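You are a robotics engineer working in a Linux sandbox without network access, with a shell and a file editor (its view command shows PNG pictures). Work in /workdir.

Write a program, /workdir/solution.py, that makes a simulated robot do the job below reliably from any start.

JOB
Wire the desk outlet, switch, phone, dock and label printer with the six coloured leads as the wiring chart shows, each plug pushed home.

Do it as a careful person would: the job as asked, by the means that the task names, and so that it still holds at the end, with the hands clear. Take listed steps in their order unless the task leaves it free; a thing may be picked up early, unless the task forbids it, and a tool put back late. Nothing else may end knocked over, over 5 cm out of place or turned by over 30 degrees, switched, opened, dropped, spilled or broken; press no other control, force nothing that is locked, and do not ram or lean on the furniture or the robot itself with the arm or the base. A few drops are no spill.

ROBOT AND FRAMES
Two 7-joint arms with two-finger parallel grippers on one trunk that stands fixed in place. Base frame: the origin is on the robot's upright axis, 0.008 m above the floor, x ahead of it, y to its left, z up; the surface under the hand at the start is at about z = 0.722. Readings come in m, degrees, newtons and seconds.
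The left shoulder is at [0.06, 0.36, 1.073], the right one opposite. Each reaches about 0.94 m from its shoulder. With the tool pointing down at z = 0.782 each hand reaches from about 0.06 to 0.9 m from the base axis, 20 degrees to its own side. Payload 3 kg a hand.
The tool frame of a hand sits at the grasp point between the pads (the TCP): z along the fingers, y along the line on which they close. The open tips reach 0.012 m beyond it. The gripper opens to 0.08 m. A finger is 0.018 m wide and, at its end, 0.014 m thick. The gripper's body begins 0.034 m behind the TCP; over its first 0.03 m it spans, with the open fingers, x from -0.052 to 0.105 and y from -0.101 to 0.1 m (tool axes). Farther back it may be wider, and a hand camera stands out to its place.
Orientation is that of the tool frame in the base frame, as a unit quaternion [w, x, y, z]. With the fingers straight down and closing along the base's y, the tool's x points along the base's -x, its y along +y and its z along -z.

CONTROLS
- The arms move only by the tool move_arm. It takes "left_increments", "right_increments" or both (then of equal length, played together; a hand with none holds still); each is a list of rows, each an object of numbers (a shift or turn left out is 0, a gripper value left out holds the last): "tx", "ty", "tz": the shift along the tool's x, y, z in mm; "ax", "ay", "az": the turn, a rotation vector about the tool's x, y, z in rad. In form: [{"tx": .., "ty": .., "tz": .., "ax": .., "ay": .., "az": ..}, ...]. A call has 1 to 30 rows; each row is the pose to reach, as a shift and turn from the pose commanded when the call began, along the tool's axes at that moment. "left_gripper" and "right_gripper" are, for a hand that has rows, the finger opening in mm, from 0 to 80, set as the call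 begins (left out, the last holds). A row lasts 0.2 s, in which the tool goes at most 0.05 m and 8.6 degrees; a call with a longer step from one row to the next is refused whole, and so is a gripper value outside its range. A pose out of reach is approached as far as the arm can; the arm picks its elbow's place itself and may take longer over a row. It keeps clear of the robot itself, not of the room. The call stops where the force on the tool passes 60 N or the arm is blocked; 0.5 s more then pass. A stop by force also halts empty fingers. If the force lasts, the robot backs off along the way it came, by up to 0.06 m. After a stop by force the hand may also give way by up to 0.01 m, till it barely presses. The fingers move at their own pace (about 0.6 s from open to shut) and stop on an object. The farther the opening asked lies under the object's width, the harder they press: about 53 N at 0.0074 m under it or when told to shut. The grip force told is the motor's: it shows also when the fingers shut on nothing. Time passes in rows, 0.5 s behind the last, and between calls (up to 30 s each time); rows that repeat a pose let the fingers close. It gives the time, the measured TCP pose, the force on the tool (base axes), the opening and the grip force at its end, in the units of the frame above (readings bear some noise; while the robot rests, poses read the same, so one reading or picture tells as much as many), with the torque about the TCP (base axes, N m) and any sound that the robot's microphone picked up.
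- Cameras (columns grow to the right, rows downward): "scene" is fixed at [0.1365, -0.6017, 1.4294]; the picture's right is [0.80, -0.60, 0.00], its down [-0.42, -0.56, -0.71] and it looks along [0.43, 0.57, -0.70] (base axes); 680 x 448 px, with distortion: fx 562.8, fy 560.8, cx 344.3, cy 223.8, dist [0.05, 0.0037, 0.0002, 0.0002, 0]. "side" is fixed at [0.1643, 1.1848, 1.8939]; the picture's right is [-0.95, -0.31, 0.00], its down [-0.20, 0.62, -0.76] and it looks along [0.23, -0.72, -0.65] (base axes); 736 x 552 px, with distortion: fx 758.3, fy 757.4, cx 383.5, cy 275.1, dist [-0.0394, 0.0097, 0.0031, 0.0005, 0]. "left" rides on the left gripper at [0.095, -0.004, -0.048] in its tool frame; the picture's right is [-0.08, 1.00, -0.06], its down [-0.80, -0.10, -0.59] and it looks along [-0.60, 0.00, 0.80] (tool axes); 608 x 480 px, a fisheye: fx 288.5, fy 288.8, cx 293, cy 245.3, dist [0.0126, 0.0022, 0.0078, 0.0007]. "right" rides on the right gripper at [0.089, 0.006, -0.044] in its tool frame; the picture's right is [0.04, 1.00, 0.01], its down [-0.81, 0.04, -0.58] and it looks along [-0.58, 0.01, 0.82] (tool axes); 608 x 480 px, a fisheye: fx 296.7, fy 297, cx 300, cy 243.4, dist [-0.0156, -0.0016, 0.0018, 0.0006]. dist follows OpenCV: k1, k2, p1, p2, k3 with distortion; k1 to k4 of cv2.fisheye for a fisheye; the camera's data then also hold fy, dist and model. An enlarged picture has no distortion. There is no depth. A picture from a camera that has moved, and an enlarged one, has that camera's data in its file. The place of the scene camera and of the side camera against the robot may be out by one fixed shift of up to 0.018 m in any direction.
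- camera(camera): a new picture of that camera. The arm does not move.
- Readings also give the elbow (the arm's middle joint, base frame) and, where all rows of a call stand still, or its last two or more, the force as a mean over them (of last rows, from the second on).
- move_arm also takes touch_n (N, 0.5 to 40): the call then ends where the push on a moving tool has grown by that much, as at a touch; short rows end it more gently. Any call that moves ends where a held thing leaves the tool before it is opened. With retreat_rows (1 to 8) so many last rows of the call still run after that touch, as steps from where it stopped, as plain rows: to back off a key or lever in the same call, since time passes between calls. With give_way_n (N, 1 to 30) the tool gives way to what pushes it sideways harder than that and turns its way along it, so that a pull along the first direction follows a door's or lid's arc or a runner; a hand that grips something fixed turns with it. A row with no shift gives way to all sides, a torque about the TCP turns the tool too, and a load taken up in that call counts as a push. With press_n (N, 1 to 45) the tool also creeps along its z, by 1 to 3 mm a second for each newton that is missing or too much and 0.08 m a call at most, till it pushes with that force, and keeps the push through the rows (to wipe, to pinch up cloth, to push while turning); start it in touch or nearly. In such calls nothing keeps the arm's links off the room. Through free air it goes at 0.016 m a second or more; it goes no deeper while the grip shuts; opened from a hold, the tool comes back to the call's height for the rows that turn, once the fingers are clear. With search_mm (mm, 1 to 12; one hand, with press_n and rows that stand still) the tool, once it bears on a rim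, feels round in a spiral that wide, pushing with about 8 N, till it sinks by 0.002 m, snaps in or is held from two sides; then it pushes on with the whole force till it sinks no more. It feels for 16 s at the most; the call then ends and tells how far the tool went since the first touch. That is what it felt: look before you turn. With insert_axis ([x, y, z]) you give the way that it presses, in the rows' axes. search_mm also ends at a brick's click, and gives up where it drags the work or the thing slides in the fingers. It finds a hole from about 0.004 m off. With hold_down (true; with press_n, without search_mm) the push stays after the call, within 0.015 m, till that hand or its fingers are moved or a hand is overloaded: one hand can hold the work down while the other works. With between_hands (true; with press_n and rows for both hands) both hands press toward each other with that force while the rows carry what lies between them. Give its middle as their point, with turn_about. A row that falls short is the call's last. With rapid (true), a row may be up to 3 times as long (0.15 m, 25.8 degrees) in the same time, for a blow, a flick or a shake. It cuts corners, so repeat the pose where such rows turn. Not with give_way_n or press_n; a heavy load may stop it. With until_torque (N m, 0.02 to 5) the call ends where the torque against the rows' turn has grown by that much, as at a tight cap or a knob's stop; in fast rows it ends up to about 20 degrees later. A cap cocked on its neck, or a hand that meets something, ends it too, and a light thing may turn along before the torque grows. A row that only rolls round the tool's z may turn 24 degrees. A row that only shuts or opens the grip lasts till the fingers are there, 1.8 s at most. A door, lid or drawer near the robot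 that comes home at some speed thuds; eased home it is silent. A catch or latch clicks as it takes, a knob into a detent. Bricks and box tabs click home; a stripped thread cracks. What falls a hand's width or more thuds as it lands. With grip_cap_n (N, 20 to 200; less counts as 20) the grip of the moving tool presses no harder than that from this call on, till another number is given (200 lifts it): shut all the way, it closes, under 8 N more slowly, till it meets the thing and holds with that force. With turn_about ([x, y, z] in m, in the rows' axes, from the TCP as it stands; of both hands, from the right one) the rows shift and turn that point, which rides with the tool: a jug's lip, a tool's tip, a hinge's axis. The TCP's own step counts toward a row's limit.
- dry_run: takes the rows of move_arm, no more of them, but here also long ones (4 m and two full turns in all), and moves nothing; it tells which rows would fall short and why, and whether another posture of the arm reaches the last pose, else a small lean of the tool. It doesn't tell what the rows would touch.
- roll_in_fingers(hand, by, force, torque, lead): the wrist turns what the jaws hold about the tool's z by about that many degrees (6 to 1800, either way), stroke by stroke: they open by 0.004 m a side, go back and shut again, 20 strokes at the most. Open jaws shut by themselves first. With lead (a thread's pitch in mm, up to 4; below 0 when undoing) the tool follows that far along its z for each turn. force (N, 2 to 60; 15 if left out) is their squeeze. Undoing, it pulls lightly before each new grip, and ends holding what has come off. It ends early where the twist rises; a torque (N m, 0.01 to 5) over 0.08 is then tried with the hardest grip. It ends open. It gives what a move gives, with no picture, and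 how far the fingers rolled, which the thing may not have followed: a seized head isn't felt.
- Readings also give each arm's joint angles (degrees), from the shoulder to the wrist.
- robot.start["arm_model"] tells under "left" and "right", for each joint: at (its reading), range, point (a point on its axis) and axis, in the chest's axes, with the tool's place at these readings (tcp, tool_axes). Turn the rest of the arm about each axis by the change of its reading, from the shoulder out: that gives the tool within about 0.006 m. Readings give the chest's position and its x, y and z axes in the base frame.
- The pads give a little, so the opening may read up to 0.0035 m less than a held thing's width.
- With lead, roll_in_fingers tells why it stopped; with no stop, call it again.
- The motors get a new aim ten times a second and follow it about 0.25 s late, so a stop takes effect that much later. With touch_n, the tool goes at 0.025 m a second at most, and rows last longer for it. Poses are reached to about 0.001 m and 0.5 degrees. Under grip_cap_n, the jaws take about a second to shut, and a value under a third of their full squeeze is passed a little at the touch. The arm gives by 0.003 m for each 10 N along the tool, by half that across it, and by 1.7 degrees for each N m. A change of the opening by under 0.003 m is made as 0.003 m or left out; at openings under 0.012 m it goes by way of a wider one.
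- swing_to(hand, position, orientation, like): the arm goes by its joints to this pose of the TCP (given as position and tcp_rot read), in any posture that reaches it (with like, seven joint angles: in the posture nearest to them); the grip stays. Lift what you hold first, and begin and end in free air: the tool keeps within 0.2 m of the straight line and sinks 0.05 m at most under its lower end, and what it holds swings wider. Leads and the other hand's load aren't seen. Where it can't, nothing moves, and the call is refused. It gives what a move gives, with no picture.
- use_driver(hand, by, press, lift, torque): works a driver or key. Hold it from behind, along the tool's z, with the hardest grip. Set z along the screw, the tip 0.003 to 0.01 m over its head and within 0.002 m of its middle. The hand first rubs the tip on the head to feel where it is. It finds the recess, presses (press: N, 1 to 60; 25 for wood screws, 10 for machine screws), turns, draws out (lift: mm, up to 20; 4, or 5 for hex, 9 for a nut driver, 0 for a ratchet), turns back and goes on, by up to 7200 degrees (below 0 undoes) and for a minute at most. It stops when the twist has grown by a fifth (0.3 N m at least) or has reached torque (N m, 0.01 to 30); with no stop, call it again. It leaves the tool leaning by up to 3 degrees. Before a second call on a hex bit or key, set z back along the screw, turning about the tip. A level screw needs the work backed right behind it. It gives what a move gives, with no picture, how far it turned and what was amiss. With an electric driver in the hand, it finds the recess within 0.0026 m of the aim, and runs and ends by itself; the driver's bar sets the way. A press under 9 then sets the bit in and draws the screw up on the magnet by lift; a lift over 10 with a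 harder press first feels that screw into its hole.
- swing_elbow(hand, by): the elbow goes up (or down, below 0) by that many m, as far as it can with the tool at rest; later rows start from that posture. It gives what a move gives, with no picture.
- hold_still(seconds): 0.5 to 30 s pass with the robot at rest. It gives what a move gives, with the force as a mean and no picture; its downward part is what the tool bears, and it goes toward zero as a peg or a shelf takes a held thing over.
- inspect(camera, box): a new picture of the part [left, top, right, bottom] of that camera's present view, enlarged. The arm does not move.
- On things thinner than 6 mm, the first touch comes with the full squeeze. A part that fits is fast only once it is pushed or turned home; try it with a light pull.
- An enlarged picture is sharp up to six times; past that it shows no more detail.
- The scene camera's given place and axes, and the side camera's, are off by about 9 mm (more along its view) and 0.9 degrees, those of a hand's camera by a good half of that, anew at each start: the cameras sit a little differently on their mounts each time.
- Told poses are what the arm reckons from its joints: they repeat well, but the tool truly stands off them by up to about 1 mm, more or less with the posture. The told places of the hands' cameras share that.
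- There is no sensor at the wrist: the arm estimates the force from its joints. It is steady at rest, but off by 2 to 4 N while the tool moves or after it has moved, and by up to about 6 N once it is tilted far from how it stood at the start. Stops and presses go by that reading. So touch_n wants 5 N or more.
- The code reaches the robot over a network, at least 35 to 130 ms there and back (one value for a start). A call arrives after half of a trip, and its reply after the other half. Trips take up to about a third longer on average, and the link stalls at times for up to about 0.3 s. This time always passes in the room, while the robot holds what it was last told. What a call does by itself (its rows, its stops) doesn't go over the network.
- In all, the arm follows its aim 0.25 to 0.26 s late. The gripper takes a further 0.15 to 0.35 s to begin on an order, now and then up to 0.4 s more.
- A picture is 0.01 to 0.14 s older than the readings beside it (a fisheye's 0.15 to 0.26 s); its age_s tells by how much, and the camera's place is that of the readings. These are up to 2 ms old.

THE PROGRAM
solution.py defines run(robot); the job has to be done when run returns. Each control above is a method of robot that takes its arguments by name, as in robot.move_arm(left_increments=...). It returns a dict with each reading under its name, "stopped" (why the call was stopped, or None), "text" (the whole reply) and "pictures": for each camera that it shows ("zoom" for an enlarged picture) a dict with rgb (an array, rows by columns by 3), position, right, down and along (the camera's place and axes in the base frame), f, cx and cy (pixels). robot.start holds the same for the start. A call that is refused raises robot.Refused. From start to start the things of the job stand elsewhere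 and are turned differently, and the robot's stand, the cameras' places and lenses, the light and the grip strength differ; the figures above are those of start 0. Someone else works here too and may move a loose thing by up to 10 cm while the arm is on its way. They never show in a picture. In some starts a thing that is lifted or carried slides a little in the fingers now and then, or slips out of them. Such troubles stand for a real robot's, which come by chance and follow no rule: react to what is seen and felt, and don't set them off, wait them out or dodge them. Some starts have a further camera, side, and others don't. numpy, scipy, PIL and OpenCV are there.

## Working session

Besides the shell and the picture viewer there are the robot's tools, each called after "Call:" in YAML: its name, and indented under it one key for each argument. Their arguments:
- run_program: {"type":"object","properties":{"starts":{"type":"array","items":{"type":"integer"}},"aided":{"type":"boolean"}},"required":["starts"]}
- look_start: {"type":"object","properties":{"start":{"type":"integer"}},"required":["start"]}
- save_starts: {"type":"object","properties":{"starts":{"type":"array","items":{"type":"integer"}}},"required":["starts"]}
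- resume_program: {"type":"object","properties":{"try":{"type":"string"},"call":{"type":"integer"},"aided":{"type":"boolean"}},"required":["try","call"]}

Start 0 reads:
time_s: 0.0
left_position: [0.5202, 0.104, 0.999]
left_tcp_rot: [0.0, 0.0, 1.0, 0.001]
left_ft_force: [0.0, 0.0, 0.0]
left_wrist_torque: [0.0, 0.0, 0.0]
left_opening: 0.08
left_grip_force: 0.1
left_joint angles: [22.4, 1.4, 6.7, 128.2, -0.3, 50.5, 29.3]
left_elbow: [0.139, 0.3171, 1.3869]
right_position: [0.5718, -0.3656, 1.0041]
right_tcp_rot: [0.0, 0.0, 1.0, 0.0]
right_ft_force: [0.0, 0.0, 0.0]
right_wrist_torque: [0.0, 0.0, 0.0]
right_opening: 0.08
right_grip_force: 0.1
right_joint angles: [-0.4, -1.4, -0.2, 130.7, 0.0, 50.7, -0.6]
right_elbow: [0.1351, -0.361, 1.391]
chest position: [0.0, -0.0, 1.073]
chest axes: [[1.0, -0.0002, 0.0], [0.0002, 1.0, 0.0], [0.0, 0.0, 1.0]]
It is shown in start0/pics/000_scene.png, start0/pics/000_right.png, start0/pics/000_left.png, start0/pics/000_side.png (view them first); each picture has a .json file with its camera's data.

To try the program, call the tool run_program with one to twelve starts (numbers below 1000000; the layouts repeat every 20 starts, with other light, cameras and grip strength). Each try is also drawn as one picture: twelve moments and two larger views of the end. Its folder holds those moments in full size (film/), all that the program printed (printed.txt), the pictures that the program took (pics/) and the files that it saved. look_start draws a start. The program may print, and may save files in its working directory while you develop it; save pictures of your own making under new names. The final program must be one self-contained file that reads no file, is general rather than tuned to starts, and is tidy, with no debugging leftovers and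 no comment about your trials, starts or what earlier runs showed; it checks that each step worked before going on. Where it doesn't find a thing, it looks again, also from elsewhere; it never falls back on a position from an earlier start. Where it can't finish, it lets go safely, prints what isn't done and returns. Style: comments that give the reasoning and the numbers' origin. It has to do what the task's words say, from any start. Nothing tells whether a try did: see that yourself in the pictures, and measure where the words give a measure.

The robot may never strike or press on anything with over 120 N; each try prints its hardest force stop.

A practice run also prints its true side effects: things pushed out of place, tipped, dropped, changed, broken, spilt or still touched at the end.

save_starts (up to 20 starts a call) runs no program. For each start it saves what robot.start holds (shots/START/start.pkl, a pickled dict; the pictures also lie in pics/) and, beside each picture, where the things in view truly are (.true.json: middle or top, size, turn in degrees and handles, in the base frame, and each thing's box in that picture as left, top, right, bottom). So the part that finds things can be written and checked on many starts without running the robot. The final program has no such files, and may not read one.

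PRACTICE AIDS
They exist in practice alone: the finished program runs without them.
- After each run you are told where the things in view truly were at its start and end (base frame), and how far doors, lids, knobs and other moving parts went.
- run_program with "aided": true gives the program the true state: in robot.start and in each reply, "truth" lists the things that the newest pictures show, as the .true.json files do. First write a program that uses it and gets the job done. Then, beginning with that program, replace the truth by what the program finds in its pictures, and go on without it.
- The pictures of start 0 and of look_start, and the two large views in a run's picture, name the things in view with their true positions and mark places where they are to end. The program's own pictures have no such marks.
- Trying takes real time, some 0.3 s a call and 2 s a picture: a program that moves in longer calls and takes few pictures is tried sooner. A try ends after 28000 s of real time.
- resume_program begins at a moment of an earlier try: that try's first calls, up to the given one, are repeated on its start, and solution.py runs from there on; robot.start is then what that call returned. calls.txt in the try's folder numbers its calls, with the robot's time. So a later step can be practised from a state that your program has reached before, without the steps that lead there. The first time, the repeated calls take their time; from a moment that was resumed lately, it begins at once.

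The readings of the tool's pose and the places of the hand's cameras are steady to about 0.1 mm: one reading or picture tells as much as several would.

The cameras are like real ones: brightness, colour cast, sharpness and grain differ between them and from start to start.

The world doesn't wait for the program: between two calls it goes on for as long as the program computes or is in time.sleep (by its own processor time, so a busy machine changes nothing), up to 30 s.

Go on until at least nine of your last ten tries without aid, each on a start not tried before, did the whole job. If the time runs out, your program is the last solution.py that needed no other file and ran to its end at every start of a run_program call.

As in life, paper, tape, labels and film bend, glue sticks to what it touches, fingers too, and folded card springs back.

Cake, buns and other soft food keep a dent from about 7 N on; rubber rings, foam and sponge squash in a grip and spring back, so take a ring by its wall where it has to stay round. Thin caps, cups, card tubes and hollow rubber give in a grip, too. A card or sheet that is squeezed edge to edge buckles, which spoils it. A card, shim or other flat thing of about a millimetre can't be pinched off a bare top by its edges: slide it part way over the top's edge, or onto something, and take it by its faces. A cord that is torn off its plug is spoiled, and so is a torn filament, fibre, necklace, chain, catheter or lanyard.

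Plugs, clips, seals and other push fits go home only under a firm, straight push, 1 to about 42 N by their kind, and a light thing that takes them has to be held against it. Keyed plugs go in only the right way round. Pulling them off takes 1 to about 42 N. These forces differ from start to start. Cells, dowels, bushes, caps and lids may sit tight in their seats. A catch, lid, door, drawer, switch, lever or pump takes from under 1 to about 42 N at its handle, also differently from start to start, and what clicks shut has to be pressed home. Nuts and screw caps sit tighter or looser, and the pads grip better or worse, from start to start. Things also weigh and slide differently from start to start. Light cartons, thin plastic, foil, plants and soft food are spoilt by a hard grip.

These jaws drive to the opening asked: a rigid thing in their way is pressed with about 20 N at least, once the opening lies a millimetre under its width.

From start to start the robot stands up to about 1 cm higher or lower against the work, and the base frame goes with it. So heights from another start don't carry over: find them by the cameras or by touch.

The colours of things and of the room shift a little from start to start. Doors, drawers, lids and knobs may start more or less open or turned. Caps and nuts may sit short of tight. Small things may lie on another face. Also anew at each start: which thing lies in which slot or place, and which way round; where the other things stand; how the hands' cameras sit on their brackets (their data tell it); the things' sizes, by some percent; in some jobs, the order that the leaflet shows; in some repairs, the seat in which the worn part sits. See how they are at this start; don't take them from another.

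```bash
cd /workdir; ls -laR . | head -60; for f in start0/pics/*.json; do echo $f; cat $f; echo; done; nproc; free -g; python3 -V; pip list 2>/dev/null
```

```text
.:
total 16
drwxr-xr-x  4 agent agent 4096 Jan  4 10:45 .
drwxr-xr-x 22 root  root  4096 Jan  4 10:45 ..
drwxr-xr-x  2 agent agent 4096 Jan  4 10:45 pics
drwxr-xr-x  3 agent agent 4096 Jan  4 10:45 start0

./pics:
total 8
drwxr-xr-x 2 agent agent 4096 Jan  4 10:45 .
drwxr-xr-x 4 agent agent 4096 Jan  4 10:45 ..

./start0:
total 12
drwxr-xr-x 3 agent agent 4096 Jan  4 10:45 .
drwxr-xr-x 4 agent agent 4096 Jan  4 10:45 ..
drwxr-xr-x 2 agent agent 4096 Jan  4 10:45 pics

./start0/pics:
total 1712
drwxr-xr-x 2 agent agent   4096 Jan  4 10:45 .
drwxr-xr-x 3 agent agent   4096 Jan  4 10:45 ..
-rw-r--r-- 1 agent agent    271 Jan  1  1970 000_left.json
-rw-r--r-- 1 agent agent 373160 Jan  1  1970 000_left.png
-rw-r--r-- 1 agent agent    276 Jan  1  1970 000_right.json
-rw-r--r-- 1 agent agent 444593 Jan  1  1970 000_right.png
-rw-r--r-- 1 agent agent    273 Jan  1  1970 000_scene.json
-rw-r--r-- 1 agent agent 404541 Jan  1  1970 000_scene.png
-rw-r--r-- 1 agent agent    277 Jan  1  1970 000_side.json
-rw-r--r-- 1 agent agent 498846 Jan  1  1970 000_side.png
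start0/pics/000_left.json
{"position": [0.4258, 0.1017, 1.0473], "right": [0.0786, 0.995, 0.062], "down": [0.7986, -0.1001, 0.5936], "along": [0.5968, 0.0029, -0.8024], "f": 288.5, "cx": 293.0, "cy": 245.3, "fy": 288.8, "dist": [0.0126, 0.0022, 0.0078, 0.0007], "model": "fisheye", "age_s": 0.163}
start0/pics/000_right.json
{"position": [0.483, -0.3612, 1.0471], "right": [-0.0352, 0.9993, -0.0115], "down": [0.8147, 0.0354, 0.5789], "along": [0.5788, 0.0109, -0.8154], "f": 296.7, "cx": 300.0, "cy": 243.4, "fy": 297.0, "dist": [-0.0156, -0.0016, 0.0018, 0.0006], "model": "fisheye", "age_s": 0.173}
start0/pics/000_scene.json
{"position": [0.1365, -0.6017, 1.4294], "right": [0.7991, -0.6012, 0.0], "down": [-0.422, -0.5609, -0.7123], "along": [0.4282, 0.5692, -0.7019], "f": 562.8, "cx": 344.3, "cy": 223.8, "fy": 560.8, "dist": [0.05, 0.0037, 0.0002, 0.0002, 0], "model": "radial", "age_s": 0.114}
start0/pics/000_side.json
{"position": [0.1643, 1.1848, 1.8939], "right": [-0.9523, -0.3052, 0.0], "down": [-0.1999, 0.6235, -0.7558], "along": [0.2307, -0.7197, -0.6548], "f": 758.3, "cx": 383.5, "cy": 275.1, "fy": 757.4, "dist": [-0.0394, 0.0097, 0.0031, 0.0005, 0], "model": "radial", "age_s": 0.108}
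2
               total        used        free      shared  buff/cache   available
Mem:               3           0           3           0           0           3
Swap:              0           0           0
Python 3.13.15
```

View /workdir/start0/pics/000_scene.png

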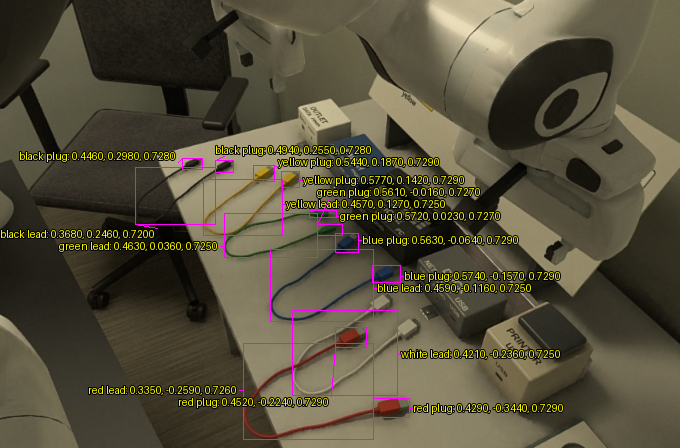

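View /workdir/start0/pics/000_right.png

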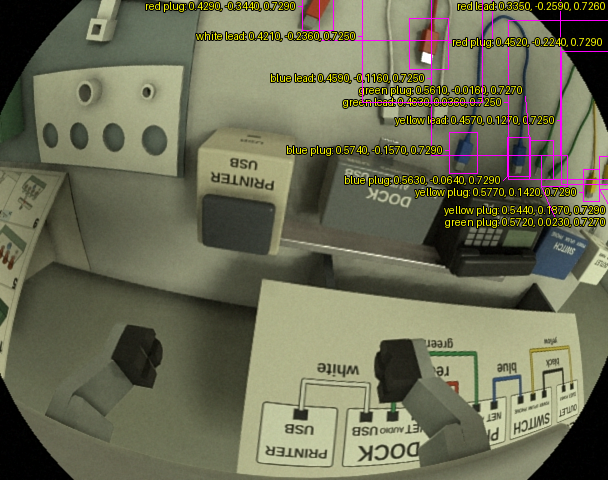

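View /workdir/start0/pics/000_left.png

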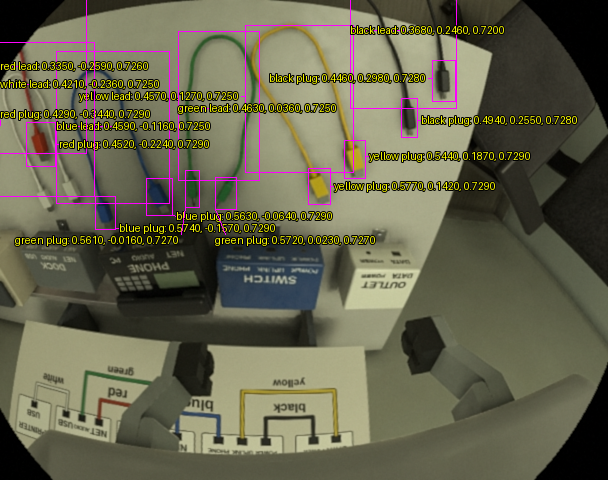

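View /workdir/start0/pics/000_side.png

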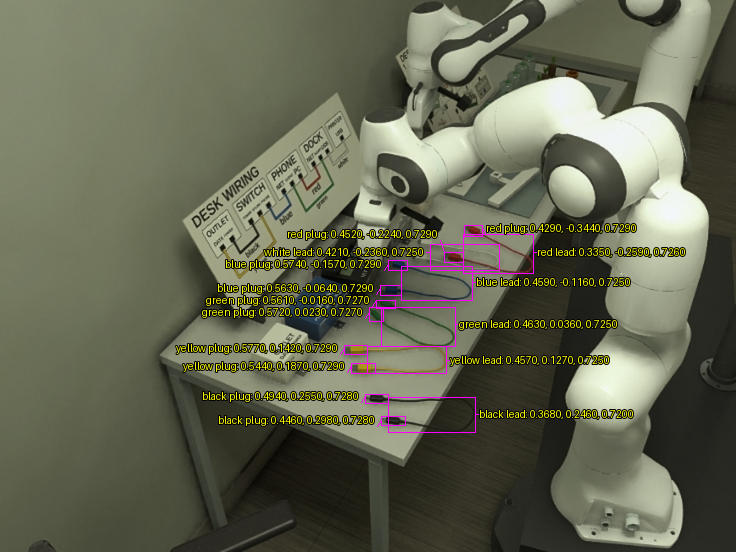

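Call:
save_starts:
  starts: [0,1,2,3,4,5,6,7,8,9,10,11,12,13,14,15,16,17,18,19]

```text
shots/0: start.pkl, pics/000_scene.true.json, pics/000_right.true.json, pics/000_left.true.json, pics/000_side.true.json
shots/1: start.pkl, pics/000_scene.true.json, pics/000_right.true.json, pics/000_left.true.json, pics/000_side.true.json
shots/2: start.pkl, pics/000_scene.true.json, pics/000_right.true.json, pics/000_left.true.json, pics/000_side.true.json
shots/3: start.pkl, pics/000_scene.true.json, pics/000_right.true.json, pics/000_left.true.json, pics/000_side.true.json
shots/4: start.pkl, pics/000_scene.true.json, pics/000_right.true.json, pics/000_left.true.json, pics/000_side.true.json
shots/5: start.pkl, pics/000_scene.true.json, pics/000_right.true.json, pics/000_left.true.json, pics/000_side.true.json
shots/6: start.pkl, pics/000_scene.true.json, pics/000_right.true.json, pics/000_left.true.json, pics/000_side.true.json
shots/7: start.pkl, pics/000_scene.true.json, pics/000_right.true.json, pics/000_left.true.json, pics/000_side.true.json
shots/8: start.pkl, pics/000_scene.true.json, pics/000_right.true.json, pics/000_left.true.json, pics/000_side.true.json
shots/9: start.pkl, pics/000_scene.true.json, pics/000_right.true.json, pics/000_left.true.json, pics/000_side.true.json
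shots/10: start.pkl, pics/000_scene.true.json, pics/000_right.true.json, pics/000_left.true.json, pics/000_side.true.json
shots/11: start.pkl, pics/000_scene.true.json, pics/000_right.true.json, pics/000_left.true.json, pics/000_side.true.json
shots/12: start.pkl, pics/000_scene.true.json, pics/000_right.true.json, pics/000_left.true.json, pics/000_side.true.json
shots/13: start.pkl, pics/000_scene.true.json, pics/000_right.true.json, pics/000_left.true.json, pics/000_side.true.json
shots/14: start.pkl, pics/000_scene.true.json, pics/000_right.true.json, pics/000_left.true.json, pics/000_side.true.json
shots/15: start.pkl, pics/000_scene.true.json, pics/000_right.true.json, pics/000_left.true.json, pics/000_side.true.json
shots/16: start.pkl, pics/000_scene.true.json, pics/000_right.true.json, pics/000_left.true.json, pics/000_side.true.json
shots/17: start.pkl, pics/000_scene.true.json, pics/000_right.true.json, pics/000_left.true.json, pics/000_side.true.json
shots/18: start.pkl, pics/000_scene.true.json, pics/000_right.true.json, pics/000_left.true.json, pics/000_side.true.json
shots/19: start.pkl, pics/000_scene.true.json, pics/000_right.true.json, pics/000_left.true.json, pics/000_side.true.json
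```

```bash
cd /workdir; mkdir -p dev v; cat > dev/mont.py <<'E'
import cv2, numpy as np
def mont(ims, cols, path, scale=1.0, labels=None):
    ims=[cv2.imread(i) if isinstance(i,str) else i for i in ims]
    ims=[cv2.resize(i,None,fx=scale,fy=scale,interpolation=cv2.INTER_AREA if scale<1 else cv2.INTER_CUBIC) if scale!=1 else i.copy() for i in ims]
    h=max(i.shape[0] for i in ims); w=max(i.shape[1] for i in ims)
    rows=(len(ims)+cols-1)//cols
    out=np.zeros((rows*h,cols*w,3),np.uint8)
    for k,i in enumerate(ims):
        if i.ndim==2: i=cv2.cvtColor(i,cv2.COLOR_GRAY2BGR)
        i=np.ascontiguousarray(i)
        if labels: cv2.putText(i,str(labels[k]),(4,16),0,0.5,(0,255,255),1)
        out[(k//cols)*h:(k//cols)*h+i.shape[0],(k%cols)*w:(k%cols)*w+i.shape[1]]=i
    cv2.imwrite(path,out)
E
python3 - <<'E'
import sys; sys.path.insert(0,'dev')
from mont import *
mont([f'shots/{i}/pics/000_side.png' for i in range(6)],3,'v/side_a.png',0.9,list(range(6)))
mont([cv2.imread(f'shots/{i}/pics/000_left.png')[::-1,::-1] for i in range(9)],3,'v/left_a.png',1,list(range(9)))
mont([f'shots/{i}/pics/000_scene.png' for i in range(9)],3,'v/scene_a.png',0.9,list(range(9)))
E
```

```text
(no output)
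```

View /workdir/v/side_a.png

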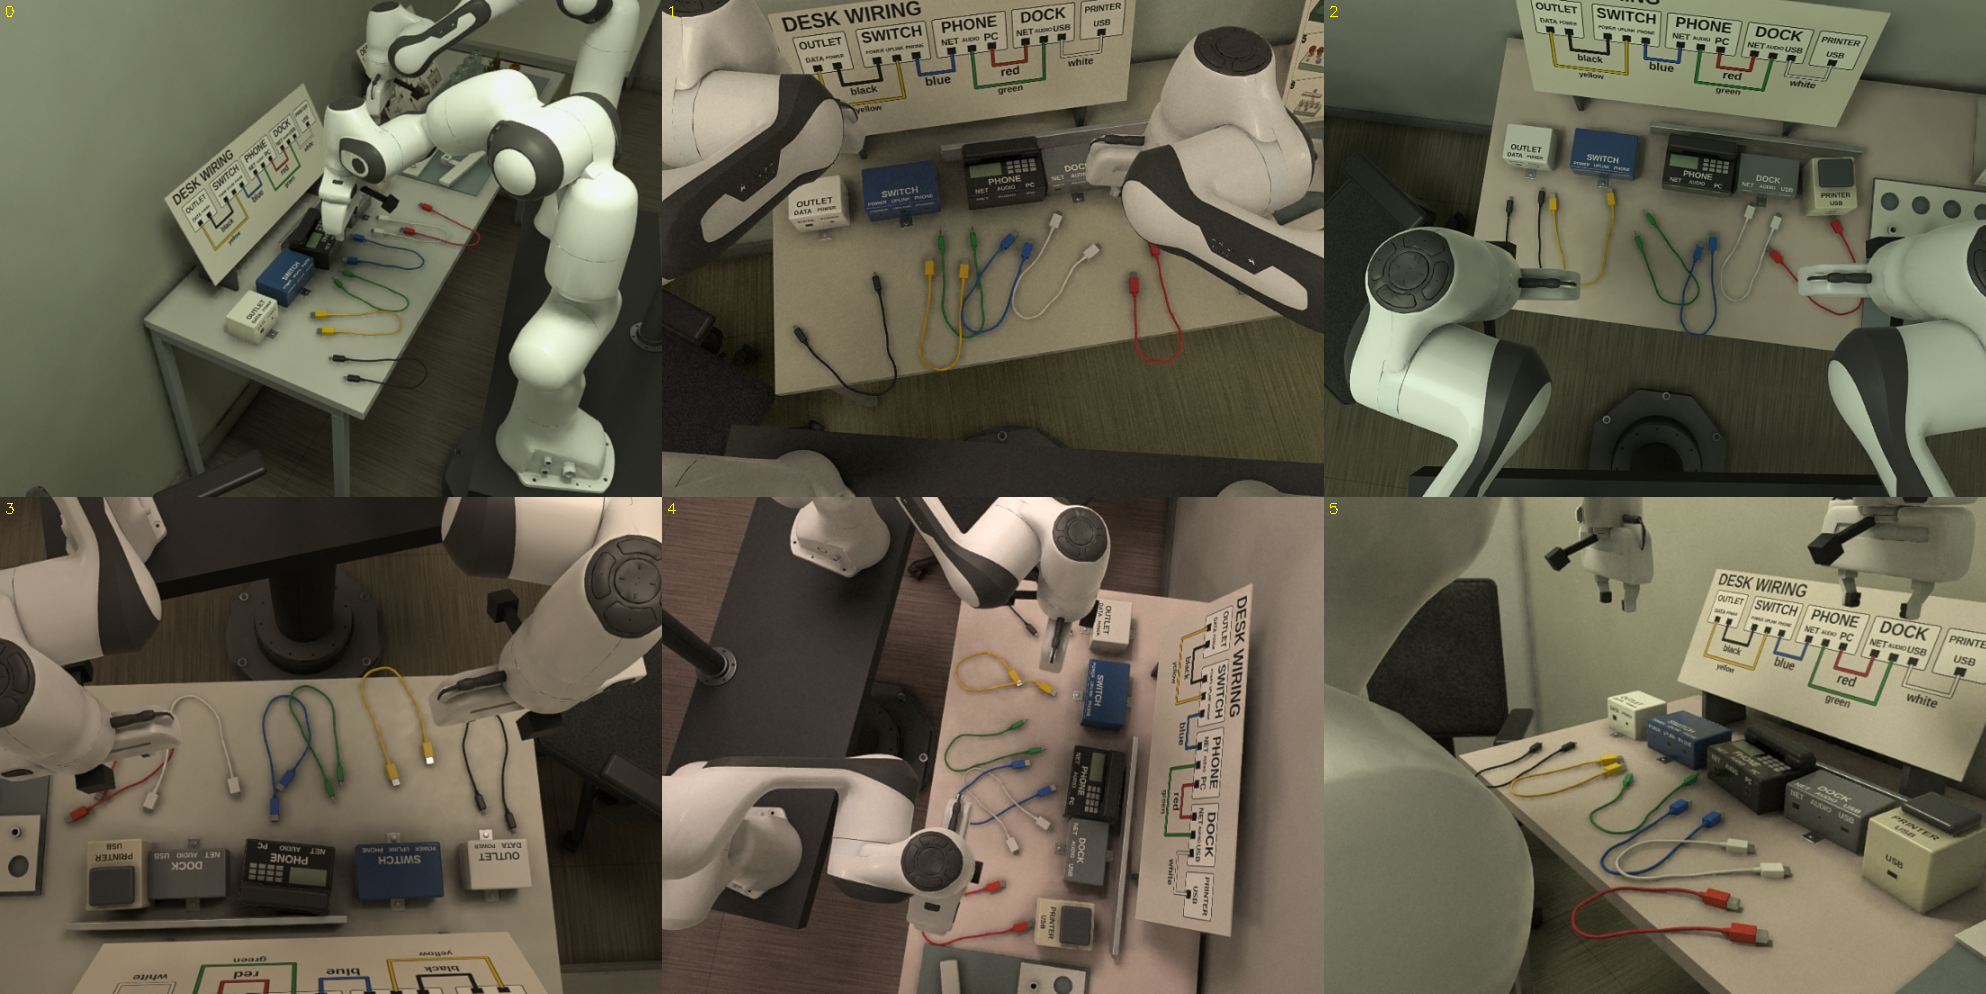

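View /workdir/v/left_a.png

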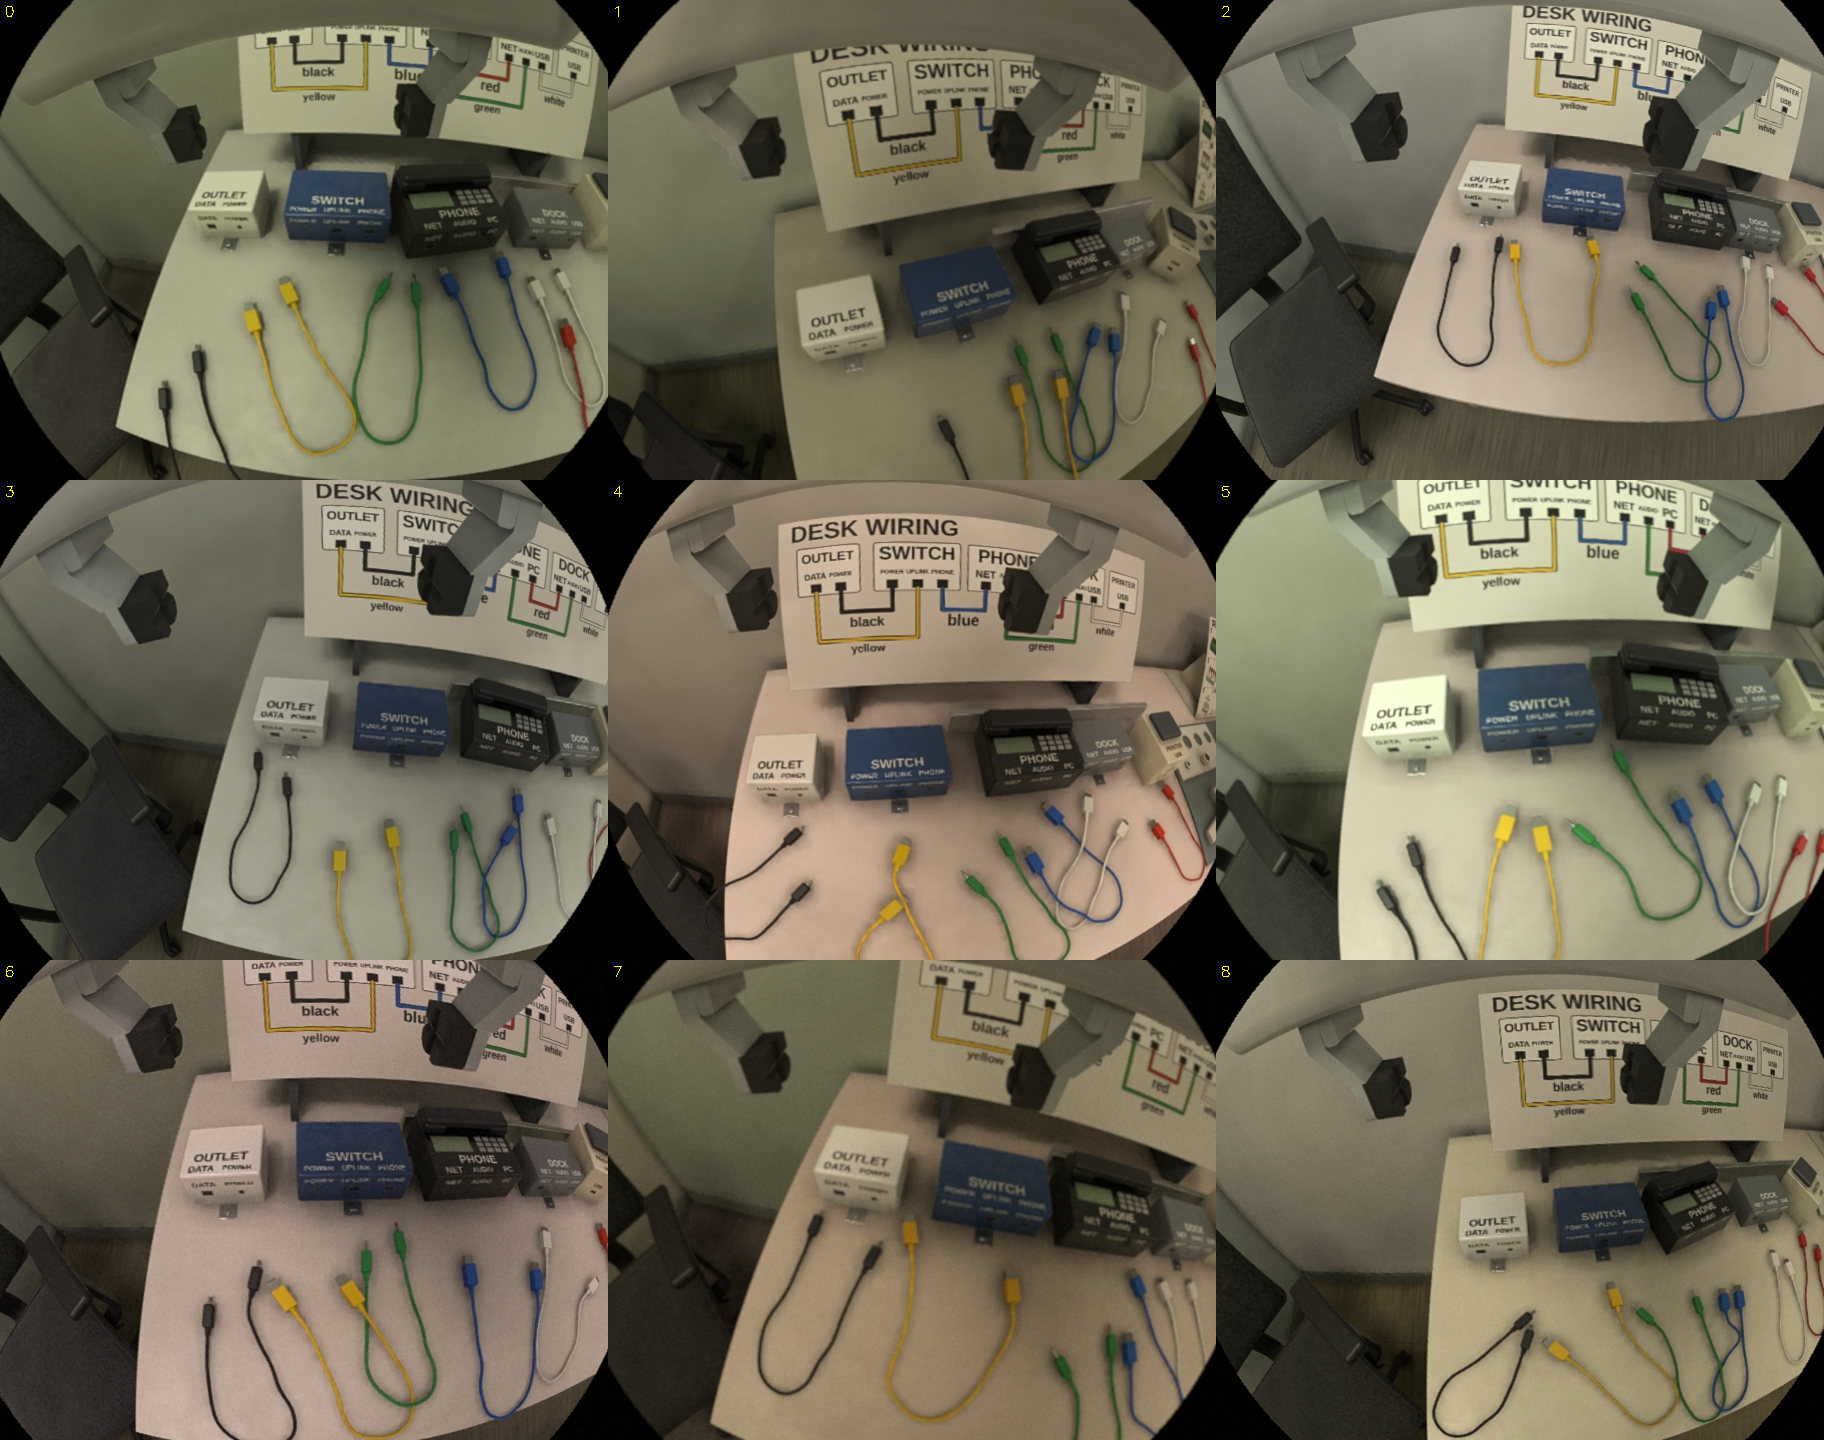

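View /workdir/v/scene_a.png

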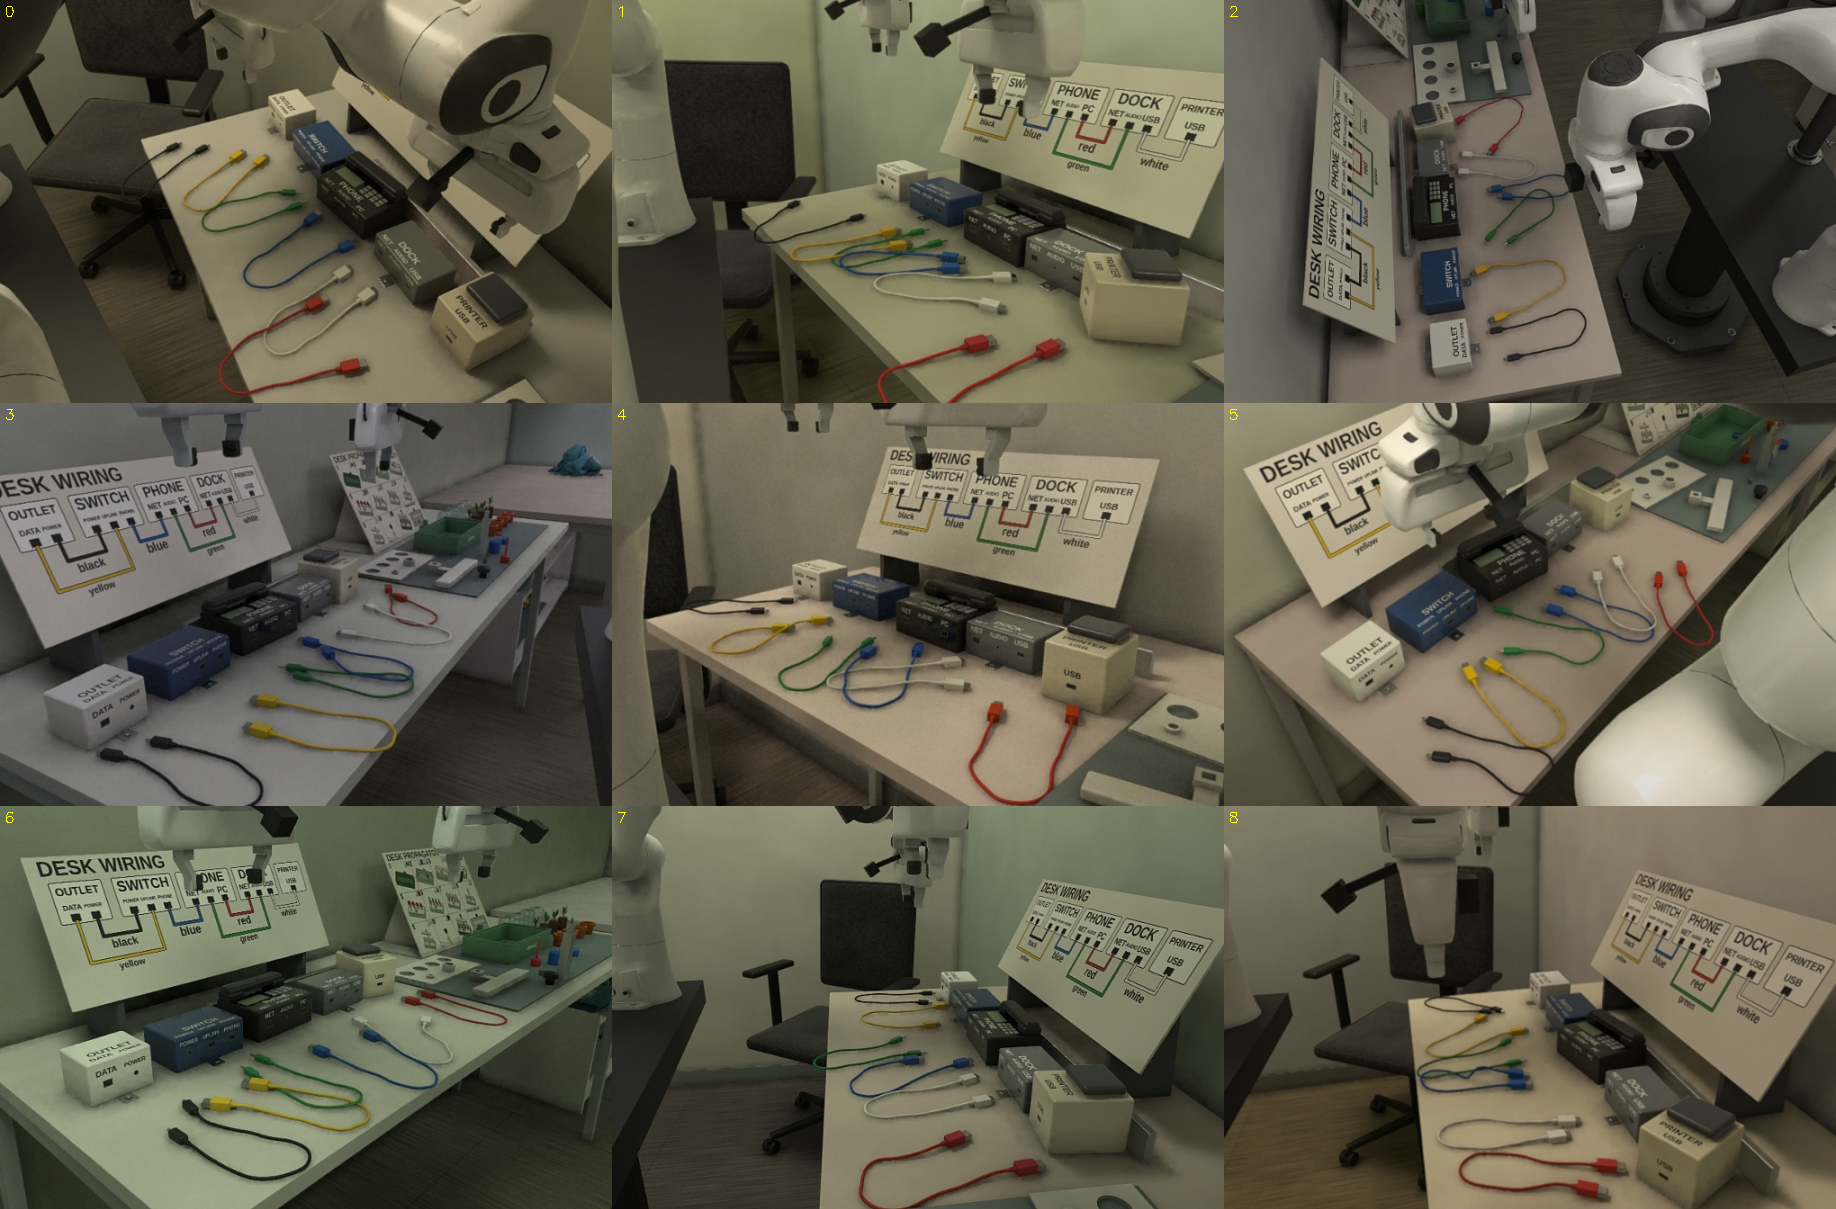

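```bash
cd /workdir; python3 - <<'E'
import sys; sys.path.insert(0,'dev')
from mont import *
import os
mont([f'shots/{i}/pics/000_side.png' for i in range(6,12)],3,'v/side_b.png',0.9,list(range(6,12)))
mont([f'shots/{i}/pics/000_side.png' for i in range(12,20)],3,'v/side_c.png',0.9,list(range(12,20)))
import json,pickle
names=set()
for i in range(20):
    s=pickle.load(open(f'shots/{i}/start.pkl','rb'))
    print(i,s['left_position'],s['right_position'],s['left_tcp_rot'],s['chest position'],[(c,p['rgb'].shape[:2],p['model'],p['f']) for c,p in s['pictures'].items() if c in('left','right')])
    for c in s['pictures']:
        for t in json.load(open(f'shots/{i}/pics/000_{c}.true.json'))['things']:
            names.add((t['name'],tuple(t.get('size',()))))
for n in sorted(names): print(n)
E
```

```text
0 [0.5202, 0.104, 0.999] [0.5718, -0.3656, 1.0041] [0.0, 0.0, 1.0, 0.001] [0.0, -0.0, 1.073] [('right', (480, 608), 'fisheye', 296.7), ('left', (480, 608), 'fisheye', 288.5)]
1 [0.5044, 0.3417, 1.054] [0.4925, -0.1463, 1.0263] [0.0, -0.002, 1.0, 0.0] [0.0001, -0.0001, 1.073] [('right', (480, 608), 'fisheye', 312.9), ('left', (480, 608), 'fisheye', 299.8)]
2 [0.5299, 0.1992, 1.0884] [0.5397, -0.2746, 1.1071] [0.0, 0.0, 1.0, 0.0] [0.0001, 0.0, 1.073] [('right', (480, 608), 'fisheye', 323.9), ('left', (480, 608), 'fisheye', 312.8)]
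3 [0.6047, 0.1245, 1.0814] [0.5442, -0.3515, 1.0116] [0.0, 0.0, 1.0, 0.0] [-0.0, 0.0001, 1.073] [('right', (480, 608), 'fisheye', 300.7), ('left', (480, 608), 'fisheye', 314.2)]
4 [0.5438, 0.118, 1.0748] [0.457, -0.3061, 1.0414] [0.001, 0.0, 1.0, 0.001] [0.0, -0.0001, 1.073] [('right', (480, 608), 'fisheye', 320.9), ('left', (480, 608), 'fisheye', 306.3)]
5 [0.4919, 0.3102, 1.0164] [0.6889, -0.0403, 1.0457] [0.0, 0.0, 1.0, 0.0] [0.0001, -0.0001, 1.0729] [('right', (480, 608), 'fisheye', 303.2), ('left', (480, 608), 'fisheye', 306.5)]
6 [0.6004, 0.2853, 1.0263] [0.5168, -0.1552, 1.0046] [0.0, 0.0, 1.0, 0.0] [-0.0001, -0.0001, 1.0732] [('right', (480, 608), 'fisheye', 298.6), ('left', (480, 608), 'fisheye', 325.5)]
7 [0.677, 0.1764, 0.9856] [0.5682, -0.2702, 1.0781] [0.0, -0.001, 1.0, 0.0] [-0.0001, -0.0, 1.073] [('right', (480, 608), 'fisheye', 320.5), ('left', (480, 608), 'fisheye', 301.5)]
8 [0.6427, 0.2612, 1.0954] [0.5235, -0.2221, 1.035] [0.001, 0.001, 1.0, 0.0] [0.0002, 0.0001, 1.0731] [('right', (480, 608), 'fisheye', 335.1), ('left', (480, 608), 'fisheye', 312.8)]
9 [0.5939, 0.3481, 1.0264] [0.5434, -0.1201, 0.9979] [0.001, 0.001, 1.0, 0.0] [-0.0, -0.0002, 1.0731] [('right', (480, 608), 'fisheye', 315.7), ('left', (480, 608), 'fisheye', 337.6)]
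10 [0.547, 0.1554, 1.0588] [0.497, -0.2743, 1.033] [0.0, 0.001, 1.0, 0.0] [0.0001, -0.0001, 1.073] [('right', (480, 608), 'fisheye', 321.0), ('left', (480, 608), 'fisheye', 315.8)]
11 [0.4863, 0.201, 1.0527] [0.5489, -0.3277, 1.0407] [0.0, 0.0, 1.0, 0.0] [-0.0001, 0.0, 1.0728] [('right', (480, 608), 'fisheye', 323.7), ('left', (480, 608), 'fisheye', 300.7)]
12 [0.5476, 0.1139, 1.0667] [0.466, -0.2469, 1.0635] [0.0, 0.0, 1.0, 0.0] [0.0001, 0.0001, 1.0729] [('right', (480, 608), 'fisheye', 316.1), ('left', (480, 608), 'fisheye', 305.1)]
13 [0.6237, 0.1988, 0.9997] [0.5209, -0.3023, 1.0835] [0.0, 0.0, 1.0, 0.0] [-0.0002, 0.0, 1.0729] [('right', (480, 608), 'fisheye', 308.9), ('left', (480, 608), 'fisheye', 305.6)]
14 [0.5409, 0.2772, 1.0494] [0.5098, -0.2812, 1.003] [0.0, 0.0, 1.0, 0.0] [-0.0001, 0.0, 1.0729] [('right', (480, 608), 'fisheye', 323.5), ('left', (480, 608), 'fisheye', 315.0)]
15 [0.5403, 0.3368, 1.0633] [0.4855, -0.2051, 1.0866] [-0.001, 0.0, 1.0, 0.0] [-0.0001, 0.0001, 1.073] [('right', (480, 608), 'fisheye', 317.2), ('left', (480, 608), 'fisheye', 317.8)]
16 [0.4808, 0.0669, 1.0311] [0.3898, -0.4072, 0.9966] [0.0, 0.0, 1.0, 0.0] [0.0, 0.0001, 1.073] [('right', (480, 608), 'fisheye', 307.1), ('left', (480, 608), 'fisheye', 298.6)]
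17 [0.543, 0.3437, 1.0699] [0.5669, -0.1472, 1.069] [0.001, 0.0, 1.0, 0.001] [0.0001, 0.0001, 1.073] [('right', (480, 608), 'fisheye', 297.3), ('left', (480, 608), 'fisheye', 292.8)]
18 [0.5307, 0.2182, 1.0447] [0.6388, -0.2238, 1.0517] [0.0, 0.0, 1.0, 0.0] [-0.0001, 0.0001, 1.073] [('right', (480, 608), 'fisheye', 291.6), ('left', (480, 608), 'fisheye', 309.2)]
19 [0.5661, 0.2707, 1.0093] [0.5029, -0.1445, 1.0644] [0.001, 0.001, 1.0, -0.001] [-0.0, 0.0002, 1.0731] [('right', (480, 608), 'fisheye', 302.5), ('left', (480, 608), 'fisheye', 331.3)]
('black lead', ())
('black plug', (0.012, 0.011, 0.043))
('black plug', (0.012, 0.011, 0.044))
('black plug', (0.012, 0.012, 0.045))
('black plug', (0.013, 0.012, 0.045))
('black plug', (0.013, 0.012, 0.046))
('blue lead', ())
('blue plug', (0.015, 0.013, 0.046))
('blue plug', (0.015, 0.013, 0.047))
('blue plug', (0.015, 0.013, 0.048))
('blue plug', (0.015, 0.014, 0.048))
('blue plug', (0.016, 0.014, 0.048))
('blue plug', (0.016, 0.014, 0.049))
('blue plug', (0.016, 0.014, 0.05))
('green lead', ())
('green plug', (0.011, 0.01, 0.047))
('green plug', (0.011, 0.01, 0.048))
('green plug', (0.011, 0.01, 0.049))
('green plug', (0.012, 0.011, 0.049))
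('green plug', (0.012, 0.011, 0.05))
('green plug', (0.012, 0.011, 0.051))
('red lead', ())
('red plug', (0.015, 0.013, 0.046))
('red plug', (0.015, 0.013, 0.047))
('red plug', (0.015, 0.013, 0.048))
('red plug', (0.015, 0.014, 0.048))
('red plug', (0.016, 0.014, 0.048))
('red plug', (0.016, 0.014, 0.049))
('red plug', (0.016, 0.014, 0.05))
('white lead', ())
('yellow lead', ())
('yellow plug', (0.015, 0.013, 0.046))
('yellow plug', (0.015, 0.013, 0.047))
('yellow plug', (0.015, 0.013, 0.048))
('yellow plug', (0.015, 0.014, 0.048))
('yellow plug', (0.016, 0.014, 0.048))
('yellow plug', (0.016, 0.014, 0.049))
('yellow plug', (0.016, 0.014, 0.05))
```

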